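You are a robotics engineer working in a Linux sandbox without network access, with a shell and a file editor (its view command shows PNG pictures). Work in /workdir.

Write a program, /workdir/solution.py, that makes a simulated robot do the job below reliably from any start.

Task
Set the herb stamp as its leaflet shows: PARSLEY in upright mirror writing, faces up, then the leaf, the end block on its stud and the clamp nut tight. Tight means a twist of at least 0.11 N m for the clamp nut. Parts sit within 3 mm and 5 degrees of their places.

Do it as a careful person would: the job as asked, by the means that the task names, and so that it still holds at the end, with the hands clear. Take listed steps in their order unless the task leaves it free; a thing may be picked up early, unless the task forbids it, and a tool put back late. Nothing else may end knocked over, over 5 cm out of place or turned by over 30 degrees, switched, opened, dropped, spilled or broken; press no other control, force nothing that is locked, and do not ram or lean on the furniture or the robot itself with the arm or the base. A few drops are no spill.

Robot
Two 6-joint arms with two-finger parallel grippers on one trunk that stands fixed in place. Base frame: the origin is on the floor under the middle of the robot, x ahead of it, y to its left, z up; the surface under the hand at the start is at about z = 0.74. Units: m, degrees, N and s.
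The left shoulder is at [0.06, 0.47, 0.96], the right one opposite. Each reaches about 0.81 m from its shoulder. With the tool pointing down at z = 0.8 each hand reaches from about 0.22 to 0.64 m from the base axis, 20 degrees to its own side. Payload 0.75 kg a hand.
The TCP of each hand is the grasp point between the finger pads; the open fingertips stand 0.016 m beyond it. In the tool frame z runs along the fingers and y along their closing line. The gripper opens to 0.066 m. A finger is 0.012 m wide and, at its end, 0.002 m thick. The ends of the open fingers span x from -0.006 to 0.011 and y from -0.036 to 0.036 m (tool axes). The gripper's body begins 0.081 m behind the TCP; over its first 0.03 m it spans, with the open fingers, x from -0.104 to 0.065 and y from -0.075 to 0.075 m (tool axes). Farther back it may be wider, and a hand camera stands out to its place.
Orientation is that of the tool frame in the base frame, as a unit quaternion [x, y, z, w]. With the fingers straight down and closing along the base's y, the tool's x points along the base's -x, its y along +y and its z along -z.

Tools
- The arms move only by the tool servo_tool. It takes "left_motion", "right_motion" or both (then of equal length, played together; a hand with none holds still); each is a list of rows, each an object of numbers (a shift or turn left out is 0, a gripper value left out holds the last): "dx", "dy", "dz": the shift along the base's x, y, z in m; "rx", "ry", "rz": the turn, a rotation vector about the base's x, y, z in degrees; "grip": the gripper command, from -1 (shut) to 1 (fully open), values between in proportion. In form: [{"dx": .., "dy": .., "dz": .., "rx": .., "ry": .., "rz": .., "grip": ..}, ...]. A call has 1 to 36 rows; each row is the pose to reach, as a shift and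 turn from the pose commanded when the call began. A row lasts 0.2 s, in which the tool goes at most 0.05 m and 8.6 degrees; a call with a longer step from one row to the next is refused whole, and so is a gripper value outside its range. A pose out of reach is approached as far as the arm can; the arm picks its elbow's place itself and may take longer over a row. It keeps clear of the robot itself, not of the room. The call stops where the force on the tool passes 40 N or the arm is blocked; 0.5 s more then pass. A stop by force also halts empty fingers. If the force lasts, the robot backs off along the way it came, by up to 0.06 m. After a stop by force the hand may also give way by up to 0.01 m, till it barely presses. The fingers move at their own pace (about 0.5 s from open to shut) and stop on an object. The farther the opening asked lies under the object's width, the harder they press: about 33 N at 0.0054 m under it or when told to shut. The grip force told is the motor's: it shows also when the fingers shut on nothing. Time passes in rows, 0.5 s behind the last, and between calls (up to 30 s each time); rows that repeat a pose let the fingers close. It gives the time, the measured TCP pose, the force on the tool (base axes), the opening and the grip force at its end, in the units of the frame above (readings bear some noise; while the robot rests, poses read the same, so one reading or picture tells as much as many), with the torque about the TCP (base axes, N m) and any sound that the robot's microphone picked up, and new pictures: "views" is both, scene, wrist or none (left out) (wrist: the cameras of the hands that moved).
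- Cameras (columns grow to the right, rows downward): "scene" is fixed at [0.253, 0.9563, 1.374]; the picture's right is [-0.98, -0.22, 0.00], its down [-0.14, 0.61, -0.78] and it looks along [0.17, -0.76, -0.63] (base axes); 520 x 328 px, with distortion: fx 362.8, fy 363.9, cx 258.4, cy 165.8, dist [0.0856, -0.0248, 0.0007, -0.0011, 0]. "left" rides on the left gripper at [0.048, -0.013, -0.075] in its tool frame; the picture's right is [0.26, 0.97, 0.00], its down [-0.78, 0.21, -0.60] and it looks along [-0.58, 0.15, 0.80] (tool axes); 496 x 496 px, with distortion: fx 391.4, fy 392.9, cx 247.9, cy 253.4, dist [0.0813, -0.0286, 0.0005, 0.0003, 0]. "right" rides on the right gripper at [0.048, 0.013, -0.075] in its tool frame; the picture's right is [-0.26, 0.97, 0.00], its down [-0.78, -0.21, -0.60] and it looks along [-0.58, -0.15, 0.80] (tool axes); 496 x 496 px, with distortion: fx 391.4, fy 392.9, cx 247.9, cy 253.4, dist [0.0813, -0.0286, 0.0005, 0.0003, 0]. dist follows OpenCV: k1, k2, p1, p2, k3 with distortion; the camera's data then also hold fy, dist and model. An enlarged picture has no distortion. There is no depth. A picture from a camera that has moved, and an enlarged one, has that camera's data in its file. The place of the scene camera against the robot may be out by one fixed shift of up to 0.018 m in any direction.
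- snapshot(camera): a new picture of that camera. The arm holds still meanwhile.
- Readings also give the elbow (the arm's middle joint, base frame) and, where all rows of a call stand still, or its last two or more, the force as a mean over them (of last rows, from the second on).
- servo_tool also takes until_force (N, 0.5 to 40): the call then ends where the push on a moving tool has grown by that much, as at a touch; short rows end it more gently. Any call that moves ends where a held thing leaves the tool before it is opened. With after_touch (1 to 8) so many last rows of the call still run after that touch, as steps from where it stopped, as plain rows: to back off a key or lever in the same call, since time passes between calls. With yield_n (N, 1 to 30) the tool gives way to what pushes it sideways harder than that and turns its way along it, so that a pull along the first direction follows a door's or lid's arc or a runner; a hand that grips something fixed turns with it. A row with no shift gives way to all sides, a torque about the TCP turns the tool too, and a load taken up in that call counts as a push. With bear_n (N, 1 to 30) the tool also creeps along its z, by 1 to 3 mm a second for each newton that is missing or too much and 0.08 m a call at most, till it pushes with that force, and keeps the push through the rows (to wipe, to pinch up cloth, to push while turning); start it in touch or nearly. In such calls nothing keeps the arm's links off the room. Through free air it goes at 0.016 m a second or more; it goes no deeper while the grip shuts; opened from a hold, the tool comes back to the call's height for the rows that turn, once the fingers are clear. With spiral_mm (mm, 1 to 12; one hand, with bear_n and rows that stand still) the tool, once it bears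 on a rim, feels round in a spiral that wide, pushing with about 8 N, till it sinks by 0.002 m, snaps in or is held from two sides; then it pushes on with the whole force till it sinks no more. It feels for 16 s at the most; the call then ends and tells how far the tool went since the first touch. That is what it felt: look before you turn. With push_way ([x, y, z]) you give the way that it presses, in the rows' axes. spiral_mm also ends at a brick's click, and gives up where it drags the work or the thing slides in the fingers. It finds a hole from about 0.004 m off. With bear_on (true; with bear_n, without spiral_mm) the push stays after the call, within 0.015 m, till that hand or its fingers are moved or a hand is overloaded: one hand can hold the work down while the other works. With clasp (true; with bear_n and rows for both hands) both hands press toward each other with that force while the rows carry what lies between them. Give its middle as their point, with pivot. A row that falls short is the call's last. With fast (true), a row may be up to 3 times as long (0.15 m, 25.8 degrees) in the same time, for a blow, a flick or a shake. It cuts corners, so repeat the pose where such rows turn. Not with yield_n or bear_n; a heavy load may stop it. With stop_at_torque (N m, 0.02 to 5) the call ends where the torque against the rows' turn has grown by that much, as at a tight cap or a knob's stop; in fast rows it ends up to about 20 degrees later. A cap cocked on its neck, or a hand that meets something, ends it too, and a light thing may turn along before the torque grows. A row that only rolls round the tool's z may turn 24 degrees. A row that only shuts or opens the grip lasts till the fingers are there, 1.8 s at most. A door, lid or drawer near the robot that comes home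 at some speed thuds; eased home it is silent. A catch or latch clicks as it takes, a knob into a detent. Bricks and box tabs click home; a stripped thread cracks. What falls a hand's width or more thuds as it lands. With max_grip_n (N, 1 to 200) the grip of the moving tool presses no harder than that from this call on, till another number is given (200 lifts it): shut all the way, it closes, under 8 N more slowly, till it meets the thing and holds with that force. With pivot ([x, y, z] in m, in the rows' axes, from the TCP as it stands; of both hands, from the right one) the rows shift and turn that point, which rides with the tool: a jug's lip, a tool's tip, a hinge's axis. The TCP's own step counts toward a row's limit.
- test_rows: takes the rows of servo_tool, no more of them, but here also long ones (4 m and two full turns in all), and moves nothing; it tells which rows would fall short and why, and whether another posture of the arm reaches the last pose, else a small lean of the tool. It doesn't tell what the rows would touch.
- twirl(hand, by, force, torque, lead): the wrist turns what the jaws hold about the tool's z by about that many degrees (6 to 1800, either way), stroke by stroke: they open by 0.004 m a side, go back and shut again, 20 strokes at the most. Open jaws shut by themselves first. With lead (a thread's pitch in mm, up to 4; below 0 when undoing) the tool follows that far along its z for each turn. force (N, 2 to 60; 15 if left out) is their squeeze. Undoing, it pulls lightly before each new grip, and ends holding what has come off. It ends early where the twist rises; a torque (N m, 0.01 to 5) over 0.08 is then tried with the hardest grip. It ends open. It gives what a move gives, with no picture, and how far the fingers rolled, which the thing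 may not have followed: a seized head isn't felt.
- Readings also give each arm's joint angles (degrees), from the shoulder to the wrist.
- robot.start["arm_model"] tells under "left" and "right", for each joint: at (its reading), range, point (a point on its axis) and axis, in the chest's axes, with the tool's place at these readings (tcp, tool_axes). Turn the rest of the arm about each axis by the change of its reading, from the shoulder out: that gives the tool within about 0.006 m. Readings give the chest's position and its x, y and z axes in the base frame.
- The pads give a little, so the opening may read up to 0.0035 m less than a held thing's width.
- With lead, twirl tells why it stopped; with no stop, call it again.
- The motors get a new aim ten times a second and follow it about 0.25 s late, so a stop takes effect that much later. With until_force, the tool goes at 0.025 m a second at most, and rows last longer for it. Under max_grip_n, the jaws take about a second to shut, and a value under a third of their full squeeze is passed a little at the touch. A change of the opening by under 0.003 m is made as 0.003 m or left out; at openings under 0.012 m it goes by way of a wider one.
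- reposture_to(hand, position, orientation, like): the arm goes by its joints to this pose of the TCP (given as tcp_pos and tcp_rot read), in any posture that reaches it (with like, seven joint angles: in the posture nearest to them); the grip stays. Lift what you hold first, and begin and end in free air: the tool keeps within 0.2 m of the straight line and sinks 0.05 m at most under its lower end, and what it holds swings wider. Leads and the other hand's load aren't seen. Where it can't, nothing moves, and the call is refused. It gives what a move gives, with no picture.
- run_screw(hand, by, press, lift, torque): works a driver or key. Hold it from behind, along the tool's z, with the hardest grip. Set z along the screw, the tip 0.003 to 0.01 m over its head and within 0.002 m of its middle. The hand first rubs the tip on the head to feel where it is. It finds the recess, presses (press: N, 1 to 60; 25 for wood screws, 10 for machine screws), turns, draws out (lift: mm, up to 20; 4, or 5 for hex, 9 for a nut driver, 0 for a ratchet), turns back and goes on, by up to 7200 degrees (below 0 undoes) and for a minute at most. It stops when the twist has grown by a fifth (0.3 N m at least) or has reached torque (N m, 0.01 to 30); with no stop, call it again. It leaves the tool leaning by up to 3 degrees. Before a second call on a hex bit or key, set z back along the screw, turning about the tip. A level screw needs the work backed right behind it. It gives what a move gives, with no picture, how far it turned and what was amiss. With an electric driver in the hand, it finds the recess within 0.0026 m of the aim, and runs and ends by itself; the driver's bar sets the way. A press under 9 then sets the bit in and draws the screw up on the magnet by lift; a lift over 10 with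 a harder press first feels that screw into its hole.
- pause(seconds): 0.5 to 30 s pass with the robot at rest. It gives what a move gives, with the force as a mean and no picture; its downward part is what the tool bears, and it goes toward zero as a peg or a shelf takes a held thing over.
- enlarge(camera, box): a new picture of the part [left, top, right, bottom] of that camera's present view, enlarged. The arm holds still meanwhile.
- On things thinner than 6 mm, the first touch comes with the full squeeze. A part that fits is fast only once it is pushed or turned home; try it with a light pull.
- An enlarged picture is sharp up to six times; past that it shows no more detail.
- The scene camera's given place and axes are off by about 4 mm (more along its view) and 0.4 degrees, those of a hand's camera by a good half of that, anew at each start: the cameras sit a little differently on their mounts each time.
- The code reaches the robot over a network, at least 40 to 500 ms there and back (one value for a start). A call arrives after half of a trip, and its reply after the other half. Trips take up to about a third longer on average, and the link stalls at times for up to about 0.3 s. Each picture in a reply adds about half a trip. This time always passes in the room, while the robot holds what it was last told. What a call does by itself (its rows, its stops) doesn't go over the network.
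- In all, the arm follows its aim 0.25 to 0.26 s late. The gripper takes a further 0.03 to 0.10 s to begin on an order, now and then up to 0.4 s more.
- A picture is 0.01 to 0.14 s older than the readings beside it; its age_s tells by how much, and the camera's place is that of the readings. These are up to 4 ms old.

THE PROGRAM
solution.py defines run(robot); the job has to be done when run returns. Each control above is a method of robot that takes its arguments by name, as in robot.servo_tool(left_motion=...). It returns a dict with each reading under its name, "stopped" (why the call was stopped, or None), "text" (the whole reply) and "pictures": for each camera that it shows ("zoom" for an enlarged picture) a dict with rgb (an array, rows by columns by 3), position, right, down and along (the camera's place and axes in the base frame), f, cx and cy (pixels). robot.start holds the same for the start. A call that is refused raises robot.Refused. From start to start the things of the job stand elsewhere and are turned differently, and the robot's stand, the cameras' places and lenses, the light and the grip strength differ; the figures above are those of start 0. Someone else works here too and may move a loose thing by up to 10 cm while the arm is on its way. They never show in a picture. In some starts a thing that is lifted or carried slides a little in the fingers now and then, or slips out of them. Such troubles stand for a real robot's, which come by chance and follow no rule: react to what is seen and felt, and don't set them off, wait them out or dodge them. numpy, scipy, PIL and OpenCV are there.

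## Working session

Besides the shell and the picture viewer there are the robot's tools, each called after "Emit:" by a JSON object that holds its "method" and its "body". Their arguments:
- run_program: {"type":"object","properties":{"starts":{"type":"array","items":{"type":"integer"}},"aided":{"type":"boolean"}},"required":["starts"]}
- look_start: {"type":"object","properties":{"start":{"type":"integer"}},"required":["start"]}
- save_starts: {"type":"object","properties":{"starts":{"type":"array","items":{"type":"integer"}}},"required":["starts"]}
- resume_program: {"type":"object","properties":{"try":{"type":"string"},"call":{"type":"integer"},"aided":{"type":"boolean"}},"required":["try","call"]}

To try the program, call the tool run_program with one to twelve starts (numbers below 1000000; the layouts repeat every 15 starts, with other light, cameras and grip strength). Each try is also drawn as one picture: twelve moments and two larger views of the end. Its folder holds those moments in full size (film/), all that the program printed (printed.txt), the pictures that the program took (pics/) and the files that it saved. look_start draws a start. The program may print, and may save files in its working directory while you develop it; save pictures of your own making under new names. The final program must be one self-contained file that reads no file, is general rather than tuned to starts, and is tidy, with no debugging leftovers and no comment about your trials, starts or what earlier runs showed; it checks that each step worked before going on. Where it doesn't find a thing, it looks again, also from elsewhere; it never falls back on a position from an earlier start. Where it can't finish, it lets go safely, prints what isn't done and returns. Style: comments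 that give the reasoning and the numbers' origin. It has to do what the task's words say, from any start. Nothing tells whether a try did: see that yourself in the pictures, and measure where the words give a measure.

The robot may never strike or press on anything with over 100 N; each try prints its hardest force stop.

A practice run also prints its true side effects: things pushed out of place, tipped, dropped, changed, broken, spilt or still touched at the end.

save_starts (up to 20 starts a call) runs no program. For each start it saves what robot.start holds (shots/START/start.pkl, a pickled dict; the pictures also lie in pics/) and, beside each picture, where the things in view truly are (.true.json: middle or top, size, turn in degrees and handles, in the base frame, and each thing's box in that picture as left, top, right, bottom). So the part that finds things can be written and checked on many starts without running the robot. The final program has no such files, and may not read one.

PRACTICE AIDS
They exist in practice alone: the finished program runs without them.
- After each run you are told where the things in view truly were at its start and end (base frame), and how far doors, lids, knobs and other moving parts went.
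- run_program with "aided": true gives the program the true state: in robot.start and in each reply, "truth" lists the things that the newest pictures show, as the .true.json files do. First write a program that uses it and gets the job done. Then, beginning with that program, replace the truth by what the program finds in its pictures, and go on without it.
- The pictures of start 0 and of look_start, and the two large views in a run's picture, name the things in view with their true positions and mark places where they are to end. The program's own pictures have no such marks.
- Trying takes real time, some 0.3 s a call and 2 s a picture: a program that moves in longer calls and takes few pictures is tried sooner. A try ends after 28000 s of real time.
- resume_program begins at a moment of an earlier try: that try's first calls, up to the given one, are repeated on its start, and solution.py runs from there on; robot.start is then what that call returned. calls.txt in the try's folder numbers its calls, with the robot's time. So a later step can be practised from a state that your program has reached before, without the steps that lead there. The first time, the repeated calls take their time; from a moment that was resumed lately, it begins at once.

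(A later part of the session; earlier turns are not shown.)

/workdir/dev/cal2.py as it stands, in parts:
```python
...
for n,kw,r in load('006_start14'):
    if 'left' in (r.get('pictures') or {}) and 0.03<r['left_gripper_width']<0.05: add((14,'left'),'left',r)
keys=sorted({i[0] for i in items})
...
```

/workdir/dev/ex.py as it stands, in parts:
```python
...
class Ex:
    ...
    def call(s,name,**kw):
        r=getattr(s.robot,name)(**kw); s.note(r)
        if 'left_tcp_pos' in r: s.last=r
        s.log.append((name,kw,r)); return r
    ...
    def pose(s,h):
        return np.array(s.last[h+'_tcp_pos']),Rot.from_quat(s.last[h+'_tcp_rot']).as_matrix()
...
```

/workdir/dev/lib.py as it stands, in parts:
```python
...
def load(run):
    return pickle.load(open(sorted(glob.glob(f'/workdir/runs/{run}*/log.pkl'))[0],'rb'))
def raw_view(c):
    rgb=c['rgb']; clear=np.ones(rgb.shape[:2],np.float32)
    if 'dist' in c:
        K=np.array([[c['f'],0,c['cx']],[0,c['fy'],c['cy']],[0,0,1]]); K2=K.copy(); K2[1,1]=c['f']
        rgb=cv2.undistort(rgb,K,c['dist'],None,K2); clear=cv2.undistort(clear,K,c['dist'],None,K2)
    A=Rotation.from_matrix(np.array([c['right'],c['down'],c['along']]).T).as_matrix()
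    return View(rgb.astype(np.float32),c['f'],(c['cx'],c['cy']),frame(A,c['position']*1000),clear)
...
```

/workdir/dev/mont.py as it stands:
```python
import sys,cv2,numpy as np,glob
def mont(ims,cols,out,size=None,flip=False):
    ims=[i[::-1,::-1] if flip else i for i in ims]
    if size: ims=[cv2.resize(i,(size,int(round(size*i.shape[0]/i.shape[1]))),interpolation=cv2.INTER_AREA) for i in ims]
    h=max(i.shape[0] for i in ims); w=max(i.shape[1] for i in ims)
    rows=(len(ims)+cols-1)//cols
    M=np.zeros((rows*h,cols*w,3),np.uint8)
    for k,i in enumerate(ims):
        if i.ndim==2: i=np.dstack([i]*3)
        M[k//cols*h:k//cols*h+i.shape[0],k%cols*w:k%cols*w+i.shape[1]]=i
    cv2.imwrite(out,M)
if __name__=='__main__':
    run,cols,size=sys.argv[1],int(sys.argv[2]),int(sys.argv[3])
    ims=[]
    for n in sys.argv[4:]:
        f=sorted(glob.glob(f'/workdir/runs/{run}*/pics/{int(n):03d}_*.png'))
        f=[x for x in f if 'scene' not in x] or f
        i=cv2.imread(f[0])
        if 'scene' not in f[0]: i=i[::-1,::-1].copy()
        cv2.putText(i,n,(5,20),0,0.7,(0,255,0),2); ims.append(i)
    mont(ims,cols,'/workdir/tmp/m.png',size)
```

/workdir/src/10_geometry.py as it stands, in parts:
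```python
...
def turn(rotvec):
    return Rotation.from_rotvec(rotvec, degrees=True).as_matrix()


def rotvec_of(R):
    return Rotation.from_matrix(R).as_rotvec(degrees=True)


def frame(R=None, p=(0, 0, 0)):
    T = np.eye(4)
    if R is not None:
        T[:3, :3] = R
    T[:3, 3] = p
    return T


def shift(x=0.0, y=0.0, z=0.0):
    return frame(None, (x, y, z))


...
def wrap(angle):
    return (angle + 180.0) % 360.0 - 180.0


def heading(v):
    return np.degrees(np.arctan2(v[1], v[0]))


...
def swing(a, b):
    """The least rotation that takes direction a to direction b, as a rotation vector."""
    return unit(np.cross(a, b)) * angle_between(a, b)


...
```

View /workdir/tmp/m.png

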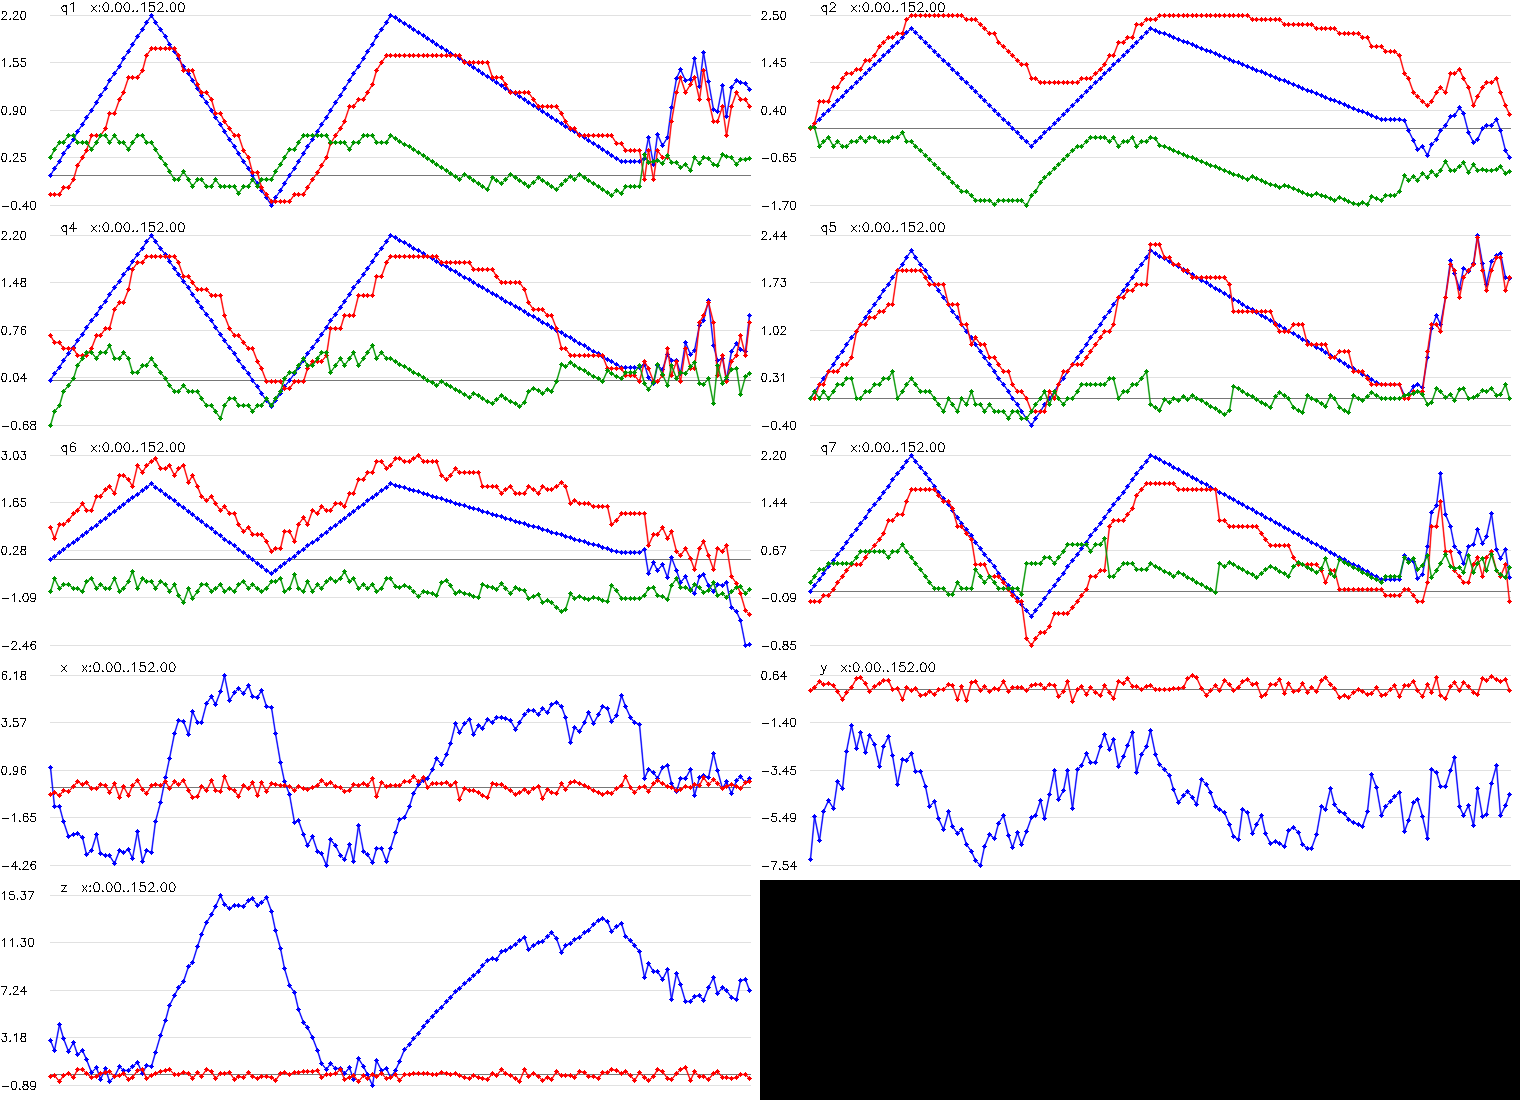

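```bash
cd /workdir; cat > src/50_arm.py <<'E'


# ---------------------------------------------------------------------------------------------
# The arms
# ---------------------------------------------------------------------------------------------

DOWN = np.diag([-1.0, 1.0, -1.0])
# Link lengths and joint ranges from robot.start["arm_model"]. The joints are: base, shoulder,
# elbow, forearm roll, wrist pitch and tool roll, the three rolls signed alike for both arms.
ELBOW, FOREARM, HAND = np.array([59.55, 0.0, 300.0]), 300.0, 199.8
UPPER_ARM = np.linalg.norm(ELBOW)
STRAIGHT = turn(EY * 90)
JOINT_LOW = np.array([-172, -100, 14, -100, 8, -172])
JOINT_HIGH = np.array([172, 68, 170, 100, 122, 172])
FULL_OPENING = 66.0


def tool(position, yaw, lean=(0, 0, 0)):
    """Fingers down with the camera looking toward yaw, then leant by that rotation vector."""
    return frame(turn(lean) @ turn(EZ * yaw) @ DOWN, position)


def yaw_of(T):
    upright = turn(swing(T[:3, 2], -EZ)) @ T[:3, :3]
    return heading(-upright[:, 0])


class Arm:
    """One arm. It moves by its joints, as each has its own dead band to be made up for."""

    def __init__(self, robot, side):
        self.robot, self.side = robot, side
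        model = robot.start["arm_model"][side]
        self.shoulder = 1000 * (np.array(robot.start["chest position"]) + model["point"][1])
        self.signs = np.array([model["axis"][0][2], 1, 1, model["axis"][0][2], 1, model["axis"][0][2]])
        # A joint comes to rest short of its command by sag + friction when it has gone up, and
        # by sag - friction when it has gone down. Both are learnt from move to move.
        self.lags = np.array([[0, 0.33], [-0.5, 0.68], [-0.3, 0.45], [0, 0.12], [-0.3, 0.12], [0, 0.3]])
        self.doubt = np.tile(np.diag([0.3 ** 2, 0.08 ** 2]), (6, 1, 1))
        self.read(robot.start)
        self.forget_command()

    def forward(self, q):
        R = turn(EZ * q[0]) @ turn(EY * q[1])
        p = self.shoulder + R @ ELBOW
        R = R @ turn(EY * (q[2] - 90))
        p = p + R[:, 0] * FOREARM
        R = R @ Rotation.from_euler("XYX", q[3:], degrees=True).as_matrix()
        return frame(R @ STRAIGHT, p + R[:, 0] * HAND)

    def backward(self, T):
        """The joint angles for that pose, or None beyond the arm's length."""
        wrist = T[:3, 3] - HAND * T[:3, 2] - self.shoulder
        out, far = np.hypot(*wrist[:2]), np.linalg.norm(wrist)
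        if not 50 < far < UPPER_ARM + FOREARM:
            return None
        rise = np.arctan2(wrist[2], out) + np.arccos(
            (UPPER_ARM ** 2 + far ** 2 - FOREARM ** 2) / (2 * UPPER_ARM * far))
        shoulder = np.degrees(np.arctan2(ELBOW[2], ELBOW[0]) - rise)
        pitch = heading((out - UPPER_ARM * np.cos(rise), UPPER_ARM * np.sin(rise) - wrist[2]))
        hand = (turn(EZ * heading(wrist)) @ turn(EY * pitch)).T @ T[:3, :3] @ STRAIGHT.T
        return np.r_[heading(wrist), shoulder, pitch + 90 - shoulder,
                     Rotation.from_matrix(hand).as_euler("XYX", degrees=True)]

    def spare(self, T):
        """How many degrees the tightest joint has left at that pose; below 0 out of reach."""
        q = self.backward(T)
        return -99.0 if q is None else float(np.minimum(q - JOINT_LOW, JOINT_HIGH - q).min())

    def bearing(self, point):
        return heading(point[:2] - self.shoulder[:2])

    def read(self, reply):
        """The angles read to 0.1 degree only; the TCP's place, read to 0.1 mm, refines them."""
        q = np.delete(reply[self.side + "_joint angles"], 2) * self.signs
        here = self.forward(q)[:3, 3]
        slope = np.stack([self.forward(q + 0.01 * e)[:3, 3] - here for e in np.eye(6)], 1) * 100
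        miss = 1000 * np.array(reply[self.side + "_tcp_pos"]) - here
        self.joints = q + slope.T @ np.linalg.solve(slope @ slope.T + 9 * np.eye(3), miss)
        self.pose = self.forward(self.joints)
        self.opening = 1000 * reply[self.side + "_gripper_width"]
        self.squeeze = reply[self.side + "_grasp_force"]
        self.force = np.array(reply[self.side + "_wrist_force"])
        self.reply = reply

    def forget_command(self):
        """The robot has set its command itself, so reckon it anew from where the arm rests."""
        self.command = self.forward(self.joints + self.lags[:, 0])
        self.aim = self.pose
        self.doubt[:, 0, 0] += 0.4 ** 2

    def route(self, start, end, pace):
        """Poses about pace apart. They swing round the shoulder, so they stay within reach."""
        ends = []
        for T in (start, end):
            out = T[:3, 3] - self.shoulder
            back = turn(-EZ * heading(out))
            roll = self.backward(T)[5]
            ends.append(np.r_[heading(out), np.hypot(*out[:2]), T[2, 3],
                              wrap(yaw_of(T) - heading(out) + roll) - roll,
                              back @ swing(-EZ, T[:3, 2])])
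        change = ends[1] - ends[0]
        length = np.linalg.norm([np.radians(change[0]) * max(e[1] for e in ends), *change[1:3]])
        angle = abs(change[0] + change[3]) + np.linalg.norm(change[4:]) + 0.5 * abs(change[0])
        count = int(max(length / pace, angle / min(7.0, pace), 1) + 0.999)
        for k in range(1, count + 1):
            bearing, out, z, yaw, *lean = ends[0] + change * k / count
            about = turn(EZ * bearing)
            place = self.shoulder * (1, 1, 0) + about @ (out, 0, z)
            yield tool(place, bearing + yaw, about @ lean)

    def move(self, *targets, pace=30.0, opening=None, touching=False, **options):
        """Goes through the targets. While touching, it goes on from its last aim, which may lie
        inside what it touches, and learns nothing from where it ends."""
        start, before = (self.aim if touching else self.pose), self.joints
        last, way, commands = self.backward(start), np.zeros(6), []
        for target in targets:
            for T in self.route(start, target, pace):
                q = self.backward(T)
                way = np.where(np.abs(q - last) > 0.04, np.sign(q - last), way)
                last = np.where(np.abs(q - last) > 0.04, q, last)
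                commands.append(q + self.lags[:, 0] + way * self.lags[:, 1])
            start = target
        pushed = commands[-1]
        # Taking the push off again stops the joints from creeping on.
        commands += [pushed] * 2 + [pushed if touching else q + self.lags[:, 0]]
        self.aim = start
        stopped = self.send([self.forward(c) for c in commands], opening, **options)
        if not touching and not stopped:
            self.learn(pushed - self.joints, self.joints - before, way)
        return stopped

    def learn(self, lag, went, way):
        """One Kalman step for each joint that was driven to the edge of its dead band."""
        self.doubt[:, 0, 0] += np.minimum(0.015 * np.abs(went).max(), 0.25) ** 2 + 0.01 ** 2
        self.doubt[:, 1, 1] += 0.01 ** 2
        for j in np.flatnonzero(way):
            row = np.array([1.0, way[j]])
            gain = self.doubt[j] @ row / (row @ self.doubt[j] @ row + 0.12 ** 2)
            self.lags[j] += gain * np.clip(lag[j] - row @ self.lags[j], -1, 1)
            self.doubt[j] -= np.outer(gain, row @ self.doubt[j])
        self.lags[:, 1] = np.clip(self.lags[:, 1], 0.03, 1.2)

    def send(self, poses, opening=None, views="none", **options):
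        """Commands the poses, a row each, and returns why the robot stopped, if it did."""
        steps, last = [], self.command
        for T in poses:
            # A row may go 50 mm and 8.6 degrees at most.
            spin = rotvec_of(T[:3, :3] @ last[:3, :3].T)
            count = int(max(np.linalg.norm(T[:3, 3] - last[:3, 3]) / 48, np.linalg.norm(spin) / 8.3)) + 1
            steps += [frame(turn(spin * k / count) @ last[:3, :3],
                            last[:3, 3] + (T[:3, 3] - last[:3, 3]) * k / count)
                      for k in range(1, count + 1)]
            last = T
        while steps:
            # Twenty rows keep a call's whole turn below 180 degrees.
            part, steps = steps[:20], steps[20:]
            rows = [dict(zip(("dx", "dy", "dz", "rx", "ry", "rz"), map(float, np.r_[
                (T[:3, 3] - self.command[:3, 3]) / 1000, rotvec_of(T[:3, :3] @ self.command[:3, :3].T)])))
                for T in part]
            if opening is not None:
                rows[0]["grip"] = 2 * opening / FULL_OPENING - 1
            self.read(self.robot.servo_tool(**{self.side + "_motion": rows},
                                            views="none" if steps else views, **options))
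            self.command = part[-1]
            if self.reply["stopped"]:
                self.forget_command()
                return self.reply["stopped"]
        return None

    def grip(self, opening, **options):
        self.send([self.command] * 3, opening, **options)
E
cat > dev/rec.py <<'E'
"""development: a robot that logs its calls"""
import pickle
class Rec:
    def __init__(s,robot):
        s.r=robot; s.start=robot.start; s.Refused=robot.Refused; s.log=[('start',{},robot.start)]; s.truth={}; s.take(robot.start)
    def take(s,r):
        for t in r.get('truth') or []: s.truth[t['name']]=t
    def __getattr__(s,name):
        def f(**kw):
            r=getattr(s.r,name)(**kw); s.log.append((name,kw,r)); s.take(r); return r
        return f
    def note(s,*a): s.log.append(('note',a,{}))
    def save(s): pickle.dump(s.log,open('log.pkl','wb'))
E
cat > solution.py <<'E'
import sys; sys.path.insert(0,'/workdir/dev')
from lib import *
from rec import Rec
np.set_printoptions(suppress=True,linewidth=200,precision=2)
def run(robot):
    robot=Rec(robot); L,R=Arm(robot,'left'),Arm(robot,'right')
    print(L.signs,R.signs,L.pose[:3,3],robot.start['left_tcp_pos'])
    R.move(tool((330,-400,1000),0))
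    rng=np.random.default_rng(1)
    def rep(tag,T):
        b=turn(-EZ*L.bearing(T[:3,3]))
        print(tag,b@(L.pose[:3,3]-T[:3,3]),b@rotvec_of(L.pose[:3,:3]@T[:3,:3].T),L.lags.T[0],L.lags.T[1])
    for i in range(8):
        T=tool((rng.uniform(250,300),rng.uniform(-20,150),900),-90) if i%2 else tool((rng.uniform(400,550),rng.uniform(200,500),900),rng.uniform(-150,120))
        L.move(T); rep('long ',T)
        T=shift(z=-50)@T; L.move(T,pace=15); rep('down ',T)
        for k in range(2): L.move(T); rep('again',T)
        for k in range(2):
            T=shift(*rng.normal(0,2,3))@T; L.move(T); rep('small',T)
        T=shift(z=-10)@T; L.move(T,pace=2); rep('dn 10',T)
    robot.save()
E
python3 -c "
import sys; sys.path.insert(0,'dev')
from lib import *
class R: start=pickle.load(open('shots/0/start.pkl','rb'))
for s in ('left','right'):
    a=Arm(R,s); print(a.joints,a.backward(a.pose),a.pose.round(3),R.start[s+'_tcp_pos'],yaw_of(a.pose))
    for T in list(a.route(a.pose,tool((300,0,850),-90,(5,0,0)),30))[::3]: print(a.backward(T).round(1))
"
```

```text
[-1.53247446e+01  7.21341247e+00  9.56684448e+01 -1.25904368e-02
  7.83706548e+01 -1.52000000e+01] [-1.53247446e+01  7.21341247e+00  9.56684448e+01 -1.25904368e-02
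  7.83706548e+01 -1.52000000e+01] [[-1.00000e+00  2.00000e-03 -2.10000e-02  4.31036e+02]
 [ 2.00000e-03  1.00000e+00  6.00000e-03  3.68352e+02]
 [ 2.10000e-02  6.00000e-03 -1.00000e+00  9.83613e+02]
 [ 0.00000e+00  0.00000e+00  0.00000e+00  1.00000e+00]] [0.4311, 0.3683, 0.9836] -0.12207180419777174
[-18.2   9.2  94.5   0.1  77.7 -12.8]
[-26.8  15.4  90.5   0.5  76.2  -5.6]
[-35.3  21.7  85.5   0.9  75.4   1.5]
[-43.9  28.2  79.6   1.3  75.3   8.7]
[-52.4  35.1  72.5   1.7  76.1  16. ]
[-60.9  42.5  63.9   2.1  78.   23.2]
[54.50458599 28.8402551  57.31601672  0.1018345  95.29198264 54.1       ] [54.50458599 28.8402551  57.31601672  0.1018345  95.29198264 54.1       ] [[-1.00000e+00 -7.00000e-03 -1.60000e-02  3.44792e+02]
 [-7.00000e-03  1.00000e+00 -2.00000e-02 -6.98190e+01]
 [ 1.60000e-02 -1.90000e-02 -1.00000e+00  1.01454e+03]
 [ 0.00000e+00  0.00000e+00  0.00000e+00  1.00000e+00]] [0.3448, -0.0698, 1.0145] 0.4126967049362272
[55.  29.  59.2  0.2 92.9 60.6]
[56.5 29.9 63.9  0.7 86.  80.2]
[58.  31.5 67.6  1.1 79.6 99.6]
[ 59.5  33.6  70.3   1.6  73.6 119. ]
[ 61.   36.3  72.2   2.2  67.8 138.2]
```

Emit:
{"method": "run_program", "body": {"starts": [0], "aided": true}}

```text
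start 0: the program ran to its end; ended at 123 s after 58 calls; force stops 0; side effects: none; picture: runs/010_start0/film.png
truly, at the start (base frame, m): stamp holder middle [0.312, 0.169, 0.758], turned -68.0 degrees; letter e block middle [0.596, 0.322, 0.755], turned 114.0 degrees; letter s block middle [0.563, 0.14, 0.755], turned 133.0 degrees; letter a block middle [0.551, 0.321, 0.755], turned -51.0 degrees; letter p block middle [0.635, 0.216, 0.762], turned -150.0 degrees; leaf block middle [0.503, 0.617, 0.755], turned -22.0 degrees; letter y block middle [0.432, 0.089, 0.755], turned 146.0 degrees; letter r block middle [0.489, 0.276, 0.755], turned 113.0 degrees; letter l block middle [0.538, 0.21, 0.755], turned -138.0 degrees; end block middle [0.481, 0.178, 0.748], turned 108.0 degrees; clamp nut middle [0.496, -0.024, 0.746], turned -22.0 degrees; letter t block middle [0.539, 0.429, 0.763], turned -90.0 degrees; letter f block middle [0.487, 0.513, 0.763], turned -90.0 degrees; letter board middle [0.539, 0.45, 0.746], turned -90.0 degrees; letter v block middle [0.591, 0.387, 0.763], turned -90.0 degrees; thumb nut middle [0.444, -0.12, 0.747], turned -90.0 degrees
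truly, at the end (base frame, m): stamp holder middle [0.312, 0.169, 0.758], turned -68.0 degrees; letter e block middle [0.596, 0.322, 0.755], turned 114.0 degrees; letter s block middle [0.563, 0.14, 0.755], turned 133.0 degrees; letter a block middle [0.551, 0.321, 0.755], turned -51.0 degrees; letter p block middle [0.635, 0.216, 0.762], turned -150.0 degrees; leaf block middle [0.503, 0.617, 0.755], turned -22.0 degrees; letter y block middle [0.432, 0.089, 0.755], turned 146.0 degrees; letter r block middle [0.489, 0.276, 0.755], turned 113.0 degrees; letter l block middle [0.538, 0.21, 0.755], turned -138.0 degrees; end block middle [0.481, 0.178, 0.748], turned 108.0 degrees; clamp nut middle [0.496, -0.024, 0.746], turned -22.0 degrees; ribbon die middle [0.449, -0.41, 0.747], turned -90.0 degrees; thumb nut middle [0.444, -0.12, 0.747], turned -90.0 degrees; clover die middle [0.459, -0.49, 0.747], turned -90.0 degrees; bridge bar middle [0.439, -0.255, 0.746], turned -87.0 degrees; piston middle [0.541, -0.455, 0.753], turned -90.0 degrees
0.08] [ 0.06 -0.87 -1.02  0.02  0.16  0.02] [0.29 0.81 0.47 0.1  0.14 0.27]
long  [ 3.77 -1.13  2.65] [-0.17 -0.46 -0.09] [ 0.11 -1.05 -0.29  0.17 -0.02 -0.05] [0.28 0.81 0.48 0.1  0.15 0.26]
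down  [-3.09  1.56  0.29] [0.08 0.05 0.03] [ 0.01 -0.72 -0.84  0.12  0.16 -0.11] [0.28 0.84 0.47 0.09 0.14 0.27]
again [-0.89  0.   -1.68] [-0.07  0.21  0.08] [-0.01 -0.77 -0.9   0.15  0.18 -0.11] [0.28 0.83 0.49 0.08 0.15 0.27]
again [-0.6   0.26  2.58] [0.01 0.01 0.03] [-0.01 -0.67 -0.9   0.14  0.09 -0.11] [0.28 0.8  0.49 0.08 0.13 0.27]
small [-0.09  0.27 -0.88] [ 0.1   0.09 -0.03] [-0.01 -0.7  -0.9   0.14  0.09 -0.11] [0.28 0.79 0.49 0.08 0.13 0.27]
small [ 1.46 -0.89  0.59] [ 0.09 -0.26 -0.13] [ 0.04 -0.71 -0.86  0.12  0.09 -0.09] [0.29 0.8  0.5  0.09 0.13 0.28]
dn 10 [-0.42  0.49 -1.01] [ 0.01  0.34 -0.08] [ 0.02 -0.74 -0.82  0.12  0.04 -0.12] [0.29 0.78 0.52 0.09 0.15 0.27]
long  [2.34 1.42 5.38] [-0.01 -0.35  0.22] [-0.16 -0.5  -0.22  0.12 -0.53 -0.13] [0.28 0.78 0.53 0.09 0.13 0.27]
down  [-1.16 -0.58 -2.46] [-0.11  0.26  0.04] [-0.14 -0.67 -0.36  0.12 -0.39 -0.13] [0.28 0.76 0.52 0.09 0.12 0.27]
again [ 0.7  -0.08  1.89] [-0.02 -0.27 -0.1 ] [-0.14 -0.57 -0.34  0.14 -0.41 -0.13] [0.28 0.75 0.52 0.09 0.12 0.27]
again [-2.25 -0.44 -0.75] [-0.17  0.42  0.04] [-0.14 -0.56 -0.4   0.14 -0.41 -0.2 ] [0.28 0.75 0.51 0.09 0.12 0.27]
small [-1.07  0.75 -0.56] [-0.08  0.25  0.  ] [-0.2  -0.57 -0.42  0.18 -0.45 -0.29] [0.29 0.75 0.51 0.09 0.11 0.28]
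small [-0.33  0.45 -1.08] [-0.09  0.18 -0.02] [-0.23 -0.6  -0.42  0.22 -0.45 -0.35] [0.29 0.74 0.51 0.09 0.11 0.29]
dn 10 [-0.23 -0.38 -0.48] [-0.   -0.09  0.04] [-0.22 -0.59 -0.45  0.22 -0.4  -0.32] [0.29 0.74 0.5  0.09 0.1  0.29]
long  [ 0.65 -3.76 -0.76] [ 0.19  0.03 -0.18] [ 0.26 -0.75 -0.34  0.22 -0.39  0.08] [0.29 0.74 0.5  0.09 0.1  0.28]
down  [-0.95  1.7  -1.17] [ 0.18 -0.17 -0.18] [ 0.17 -0.67 -0.64  0.04 -0.05 -0.04] [0.28 0.74 0.47 0.1  0.07 0.27]
again [-1.91  0.88 -0.33] [0.08 0.3  0.33] [ 0.14 -0.63 -0.74  0.   -0.11  0.07] [0.28 0.74 0.49 0.11 0.06 0.24]
again [-1.12 -0.17 -0.23] [-0.18  0.08  0.18] [ 0.12 -0.59 -0.81  0.07 -0.1   0.07] [0.29 0.74 0.5  0.1  0.05 0.24]
small [-0.47 -0.19  0.64] [-0.1  -0.06  0.12] [ 0.12 -0.56 -0.84  0.1  -0.09  0.08] [0.29 0.74 0.51 0.12 0.06 0.24]
small [-0.71  0.75 -0.43] [-0.09  0.29  0.24] [ 0.1  -0.58 -0.84  0.13 -0.13  0.09] [0.3  0.75 0.51 0.13 0.04 0.23]
dn 10 [ 0.52  1.05 -0.22] [ 0.17  0.03 -0.21] [ 0.09 -0.6  -0.8   0.09 -0.15  0.06] [0.3  0.75 0.52 0.11 0.05 0.22]
```

```bash
cd /workdir; cat $(ls -d runs/* | tail -1)/printed.txt
```

```text
[-1.  1.  1. -1.  1. -1.] [1. 1. 1. 1. 1. 1.] [431.04 368.35 983.61] [0.4311, 0.3683, 0.9836]
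long  [-2.16  0.07 -2.01] [-0.19  0.72  0.14] [-0.1  -0.71 -0.38  0.   -0.69 -0.05] [0.33 0.68 0.45 0.12 0.13 0.3 ]
down  [ 1.25 -0.91  0.32] [-0.16 -0.03  0.1 ] [-0.07 -0.81 -0.17  0.18 -0.78 -0.03] [0.32 0.67 0.45 0.12 0.13 0.29]
again [ 1.74 -0.5  -0.18] [-0.   -0.46 -0.12] [-0.04 -0.83 -0.16  0.18 -0.59 -0.05] [0.33 0.69 0.45 0.12 0.12 0.28]
again [ 0.91 -0.   -0.11] [ 0.09 -0.24  0.04] [-0.03 -0.83 -0.16  0.18 -0.49 -0.01] [0.34 0.69 0.45 0.12 0.2  0.26]
small [-1.2   0.24 -0.33] [-0.01  0.03 -0.05] [-0.04 -0.81 -0.24  0.19 -0.46 -0.03] [0.33 0.67 0.45 0.12 0.22 0.24]
small [-0.05  0.85  1.2 ] [ 0.18 -0.16 -0.21] [-0.04 -0.77 -0.28  0.19 -0.45 -0.05] [0.33 0.65 0.47 0.12 0.22 0.23]
dn 10 [-1.59  0.05 -0.32] [ 0.    0.21 -0.12] [-0.04 -0.75 -0.32  0.19 -0.46 -0.08] [0.33 0.67 0.45 0.12 0.23 0.25]
long  [-2.33  0.76  0.34] [-0.08 -0.18 -0.14] [-0.16 -0.33 -0.89  0.19 -0.16 -0.34] [0.34 0.66 0.49 0.12 0.24 0.26]
down  [ 0.28  0.38 -0.63] [ 0.15  0.16 -0.05] [-0.15 -0.45 -0.78  0.04 -0.24 -0.29] [0.34 0.64 0.51 0.11 0.25 0.26]
again [1.82 0.47 0.06] [ 0.15 -0.33 -0.04] [-0.15 -0.48 -0.72 -0.05 -0.15 -0.26] [0.34 0.65 0.52 0.14 0.24 0.27]
again [-0.09 -0.23  0.01] [-0.02  0.24  0.06] [-0.15 -0.51 -0.67 -0.04 -0.25 -0.24] [0.34 0.66 0.53 0.14 0.2  0.27]
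small [ 1.68 -0.39  0.69] [-0.01 -0.07 -0.03] [-0.13 -0.55 -0.56 -0.04 -0.29 -0.23] [0.35 0.64 0.46 0.14 0.22 0.27]
small [-1.47 -0.7   0.34] [-0.18  0.3   0.08] [-0.13 -0.53 -0.57 -0.04 -0.34 -0.23] [0.35 0.63 0.46 0.14 0.23 0.27]
dn 10 [ 1.52 -0.62 -0.62] [-0.14 -0.11  0.16] [-0.13 -0.58 -0.52  0.01 -0.33 -0.23] [0.35 0.61 0.47 0.16 0.23 0.27]
long  [ 0.39  0.77 -1.94] [-0.1   0.14  0.4 ] [-0.24 -0.82 -0.45  0.09 -0.27 -0.06] [0.34 0.61 0.47 0.16 0.23 0.28]
down  [-1.51 -1.16  0.54] [ 0.07 -0.08 -0.21] [-0.13 -0.6  -0.75  0.04 -0.14 -0.05] [0.33 0.61 0.43 0.16 0.22 0.28]
again [-0.79 -0.4  -0.27] [-0.18  0.19  0.15] [-0.14 -0.6  -0.77  0.13 -0.19 -0.05] [0.32 0.61 0.44 0.13 0.21 0.28]
again [0.16 0.32 0.01] [-0.01 -0.07 -0.14] [-0.14 -0.6  -0.78  0.13 -0.17 -0.05] [0.32 0.61 0.44 0.14 0.2  0.28]
small [ 0.31 -0.31 -1.56] [-0.02  0.01  0.03] [-0.13 -0.67 -0.77  0.13 -0.13 -0.03] [0.32 0.64 0.44 0.14 0.22 0.27]
small [-1.05 -0.26  0.48] [-0.09  0.21  0.02] [-0.13 -0.65 -0.78  0.13 -0.17 -0.04] [0.32 0.64 0.44 0.14 0.2  0.27]
dn 10 [ 0.04  0.42 -0.08] [ 0.16 -0.02 -0.15] [-0.13 -0.65 -0.79  0.09 -0.17 -0.04] [0.32 0.64 0.44 0.12 0.2  0.27]
long  [-0.75 -3.55 -1.2 ] [-0.28  0.18 -0.2 ] [ 0.11 -0.7  -0.91  0.32 -0.15 -0.03] [0.31 0.64 0.44 0.11 0.2  0.27]
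down  [ 1.76  2.49 -0.53] [ 0.27 -0.2   0.07] [-0.   -0.85 -0.71  0.14 -0.07 -0.03] [0.3  0.64 0.46 0.09 0.19 0.27]
again [ 0.35  1.05 -1.05] [0.01 0.13 0.13] [-0.04 -0.94 -0.64  0.14 -0.11 -0.03] [0.31 0.67 0.47 0.09 0.18 0.27]
again [ 0.88 -0.49 -0.72] [-0.01 -0.09 -0.03] [-0.03 -0.98 -0.6   0.14 -0.08 -0.03] [0.31 0.68 0.48 0.09 0.17 0.27]
small [ 0.3  -0.01 -0.84] [-0.01  0.06 -0.12] [-0.03 -1.02 -0.57  0.14 -0.08 -0.1 ] [0.31 0.69 0.46 0.09 0.17 0.26]
small [ 1.54  0.79 -0.08] [ 0.   -0.18 -0.1 ] [-0.05 -1.05 -0.51  0.14 -0.07 -0.17] [0.31 0.7  0.44 0.09 0.18 0.28]
dn 10 [-0.72  0.47  1.85] [ 0.1  -0.16 -0.02] [-0.05 -0.97 -0.57  0.14 -0.06 -0.17] [0.31 0.74 0.41 0.09 0.17 0.28]
long  [-0.71  3.17 -0.41] [0.1  0.15 0.37] [-0.29 -0.95 -0.68  0.05 -0.1  -0.1 ] [0.31 0.74 0.42 0.09 0.17 0.28]
down  [-2.04 -3.8  -0.13] [ 0.    0.24 -0.42] [-0.04 -0.78 -1.    0.05 -0.09 -0.11] [0.28 0.74 0.39 0.09 0.17 0.28]
again [-0.87 -1.19 -0.51] [-0.01  0.01 -0.14] [ 0.   -0.71 -1.16  0.05 -0.09 -0.11] [0.29 0.74 0.42 0.09 0.17 0.28]
again [ 0.94 -0.66  0.76] [ 0.1  -0.32 -0.15] [ 0.03 -0.69 -1.16  0.05  0.01 -0.11] [0.3  0.75 0.42 0.09 0.19 0.28]
small [ 1.49  0.19 -2.65] [-0.   -0.23  0.07] [ 0.03 -0.79 -1.14  0.05  0.14 -0.09] [0.3  0.79 0.43 0.09 0.15 0.27]
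small [ 1.08 -0.62 -0.85] [ 0.1  -0.05  0.17] [ 0.06 -0.84 -1.07  0.05  0.14 -0.01] [0.29 0.82 0.45 0.09 0.15 0.25]
dn 10 [ 1.44  0.46 -0.06] [ 0.1  -0.22  0.08] [ 0.06 -0.87 -1.02  0.02  0.16  0.02] [0.29 0.81 0.47 0.1  0.14 0.27]
long  [ 3.77 -1.13  2.65] [-0.17 -0.46 -0.09] [ 0.11 -1.05 -0.29  0.17 -0.02 -0.05] [0.28 0.81 0.48 0.1  0.15 0.26]
down  [-3.09  1.56  0.29] [0.08 0.05 0.03] [ 0.01 -0.72 -0.84  0.12  0.16 -0.11] [0.28 0.84 0.47 0.09 0.14 0.27]
again [-0.89  0.   -1.68] [-0.07  0.21  0.08] [-0.01 -0.77 -0.9   0.15  0.18 -0.11] [0.28 0.83 0.49 0.08 0.15 0.27]
again [-0.6   0.26  2.58] [0.01 0.01 0.03] [-0.01 -0.67 -0.9   0.14  0.09 -0.11] [0.28 0.8  0.49 0.08 0.13 0.27]
small [-0.09  0.27 -0.88] [ 0.1   0.09 -0.03] [-0.01 -0.7  -0.9   0.14  0.09 -0.11] [0.28 0.79 0.49 0.08 0.13 0.27]
small [ 1.46 -0.89  0.59] [ 0.09 -0.26 -0.13] [ 0.04 -0.71 -0.86  0.12  0.09 -0.09] [0.29 0.8  0.5  0.09 0.13 0.28]
dn 10 [-0.42  0.49 -1.01] [ 0.01  0.34 -0.08] [ 0.02 -0.74 -0.82  0.12  0.04 -0.12] [0.29 0.78 0.52 0.09 0.15 0.27]
long  [2.34 1.42 5.38] [-0.01 -0.35  0.22] [-0.16 -0.5  -0.22  0.12 -0.53 -0.13] [0.28 0.78 0.53 0.09 0.13 0.27]
down  [-1.16 -0.58 -2.46] [-0.11  0.26  0.04] [-0.14 -0.67 -0.36  0.12 -0.39 -0.13] [0.28 0.76 0.52 0.09 0.12 0.27]
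again [ 0.7  -0.08  1.89] [-0.02 -0.27 -0.1 ] [-0.14 -0.57 -0.34  0.14 -0.41 -0.13] [0.28 0.75 0.52 0.09 0.12 0.27]
again [-2.25 -0.44 -0.75] [-0.17  0.42  0.04] [-0.14 -0.56 -0.4   0.14 -0.41 -0.2 ] [0.28 0.75 0.51 0.09 0.12 0.27]
small [-1.07  0.75 -0.56] [-0.08  0.25  0.  ] [-0.2  -0.57 -0.42  0.18 -0.45 -0.29] [0.29 0.75 0.51 0.09 0.11 0.28]
small [-0.33  0.45 -1.08] [-0.09  0.18 -0.02] [-0.23 -0.6  -0.42  0.22 -0.45 -0.35] [0.29 0.74 0.51 0.09 0.11 0.29]
dn 10 [-0.23 -0.38 -0.48] [-0.   -0.09  0.04] [-0.22 -0.59 -0.45  0.22 -0.4  -0.32] [0.29 0.74 0.5  0.09 0.1  0.29]
long  [ 0.65 -3.76 -0.76] [ 0.19  0.03 -0.18] [ 0.26 -0.75 -0.34  0.22 -0.39  0.08] [0.29 0.74 0.5  0.09 0.1  0.28]
down  [-0.95  1.7  -1.17] [ 0.18 -0.17 -0.18] [ 0.17 -0.67 -0.64  0.04 -0.05 -0.04] [0.28 0.74 0.47 0.1  0.07 0.27]
again [-1.91  0.88 -0.33] [0.08 0.3  0.33] [ 0.14 -0.63 -0.74  0.   -0.11  0.07] [0.28 0.74 0.49 0.11 0.06 0.24]
again [-1.12 -0.17 -0.23] [-0.18  0.08  0.18] [ 0.12 -0.59 -0.81  0.07 -0.1   0.07] [0.29 0.74 0.5  0.1  0.05 0.24]
small [-0.47 -0.19  0.64] [-0.1  -0.06  0.12] [ 0.12 -0.56 -0.84  0.1  -0.09  0.08] [0.29 0.74 0.51 0.12 0.06 0.24]
small [-0.71  0.75 -0.43] [-0.09  0.29  0.24] [ 0.1  -0.58 -0.84  0.13 -0.13  0.09] [0.3  0.75 0.51 0.13 0.04 0.23]
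dn 10 [ 0.52  1.05 -0.22] [ 0.17  0.03 -0.21] [ 0.09 -0.6  -0.8   0.09 -0.15  0.06] [0.3  0.75 0.52 0.11 0.05 0.22]
```

```bash
cd /workdir; cat > solution.py <<'E'
import sys; sys.path.insert(0,'/workdir/dev')
from lib import *
from rec import Rec
def run(robot):
    robot=Rec(robot); L,R=Arm(robot,'left'),Arm(robot,'right')
    R.move(tool((330,-400,1000),0))
    L.move(tool((340,520,900),90)); L.move(tool((340,520,800),90))
    for w in (66,56,46,38,30,22,13,0):
        L.grip(w); L.grip(w,views='wrist')
    robot.save()
E
```

```text
(no output)
```

Emit:
{"method": "run_program", "body": {"starts": [0], "aided": true}}

```text
start 0: the program ran to its end; ended at 33 s after 19 calls; force stops 0; side effects: none; picture: runs/011_start0/film.png
truly, at the start (base frame, m): stamp holder middle [0.312, 0.169, 0.758], turned -68.0 degrees; letter e block middle [0.596, 0.322, 0.755], turned 114.0 degrees; letter s block middle [0.563, 0.14, 0.755], turned 133.0 degrees; letter a block middle [0.551, 0.321, 0.755], turned -51.0 degrees; letter p block middle [0.635, 0.216, 0.762], turned -150.0 degrees; leaf block middle [0.503, 0.617, 0.755], turned -22.0 degrees; letter y block middle [0.432, 0.089, 0.755], turned 146.0 degrees; letter r block middle [0.489, 0.276, 0.755], turned 113.0 degrees; letter l block middle [0.538, 0.21, 0.755], turned -138.0 degrees; end block middle [0.481, 0.178, 0.748], turned 108.0 degrees; clamp nut middle [0.496, -0.024, 0.746], turned -22.0 degrees; letter t block middle [0.539, 0.429, 0.763], turned -90.0 degrees; letter f block middle [0.487, 0.513, 0.763], turned -90.0 degrees; letter board middle [0.539, 0.45, 0.746], turned -90.0 degrees; letter v block middle [0.591, 0.387, 0.763], turned -90.0 degrees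; thumb nut middle [0.444, -0.12, 0.747], turned -90.0 degrees
truly, at the end (base frame, m): stamp holder middle [0.312, 0.169, 0.758], turned -68.0 degrees; letter e block middle [0.596, 0.322, 0.755], turned 114.0 degrees; letter s block middle [0.563, 0.14, 0.755], turned 133.0 degrees; letter a block middle [0.551, 0.321, 0.755], turned -51.0 degrees; letter p block middle [0.635, 0.216, 0.762], turned -150.0 degrees; leaf block middle [0.503, 0.617, 0.755], turned -22.0 degrees; letter y block middle [0.432, 0.089, 0.755], turned 146.0 degrees; letter r block middle [0.489, 0.276, 0.755], turned 113.0 degrees; letter l block middle [0.538, 0.21, 0.755], turned -138.0 degrees; end block middle [0.481, 0.178, 0.748], turned 108.0 degrees; clamp nut middle [0.496, -0.024, 0.746], turned -22.0 degrees; letter f block middle [0.487, 0.513, 0.763], turned -90.0 degrees; letter board middle [0.539, 0.45, 0.746], turned -90.0 degrees; letter t block middle [0.539, 0.429, 0.763], turned -90.0 degrees; letter b block middle [0.591, 0.471, 0.763], turned -90.0 degrees; ribbon die middle [0.449, -0.41, 0.747], turned -90.0 degrees
```

```bash
cd /workdir/dev; python3 - <<'E'
from lib import *
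log=load('011_start0'); ims=[]
for n,kw,r in log[1:]:
    if r.get('pictures'):
        v=raw_view(r['pictures']['left']); im=(255*(v.rgb[...,::-1]/255)**0.6).astype(np.uint8).copy()
        cv2.putText(im,'%.1f'%(r['left_gripper_width']*1000),(5,25),0,0.8,(0,255,0),2); ims.append(im)
mont(ims,4,'/workdir/tmp/m.png')
E
```

```text
(no output)
```

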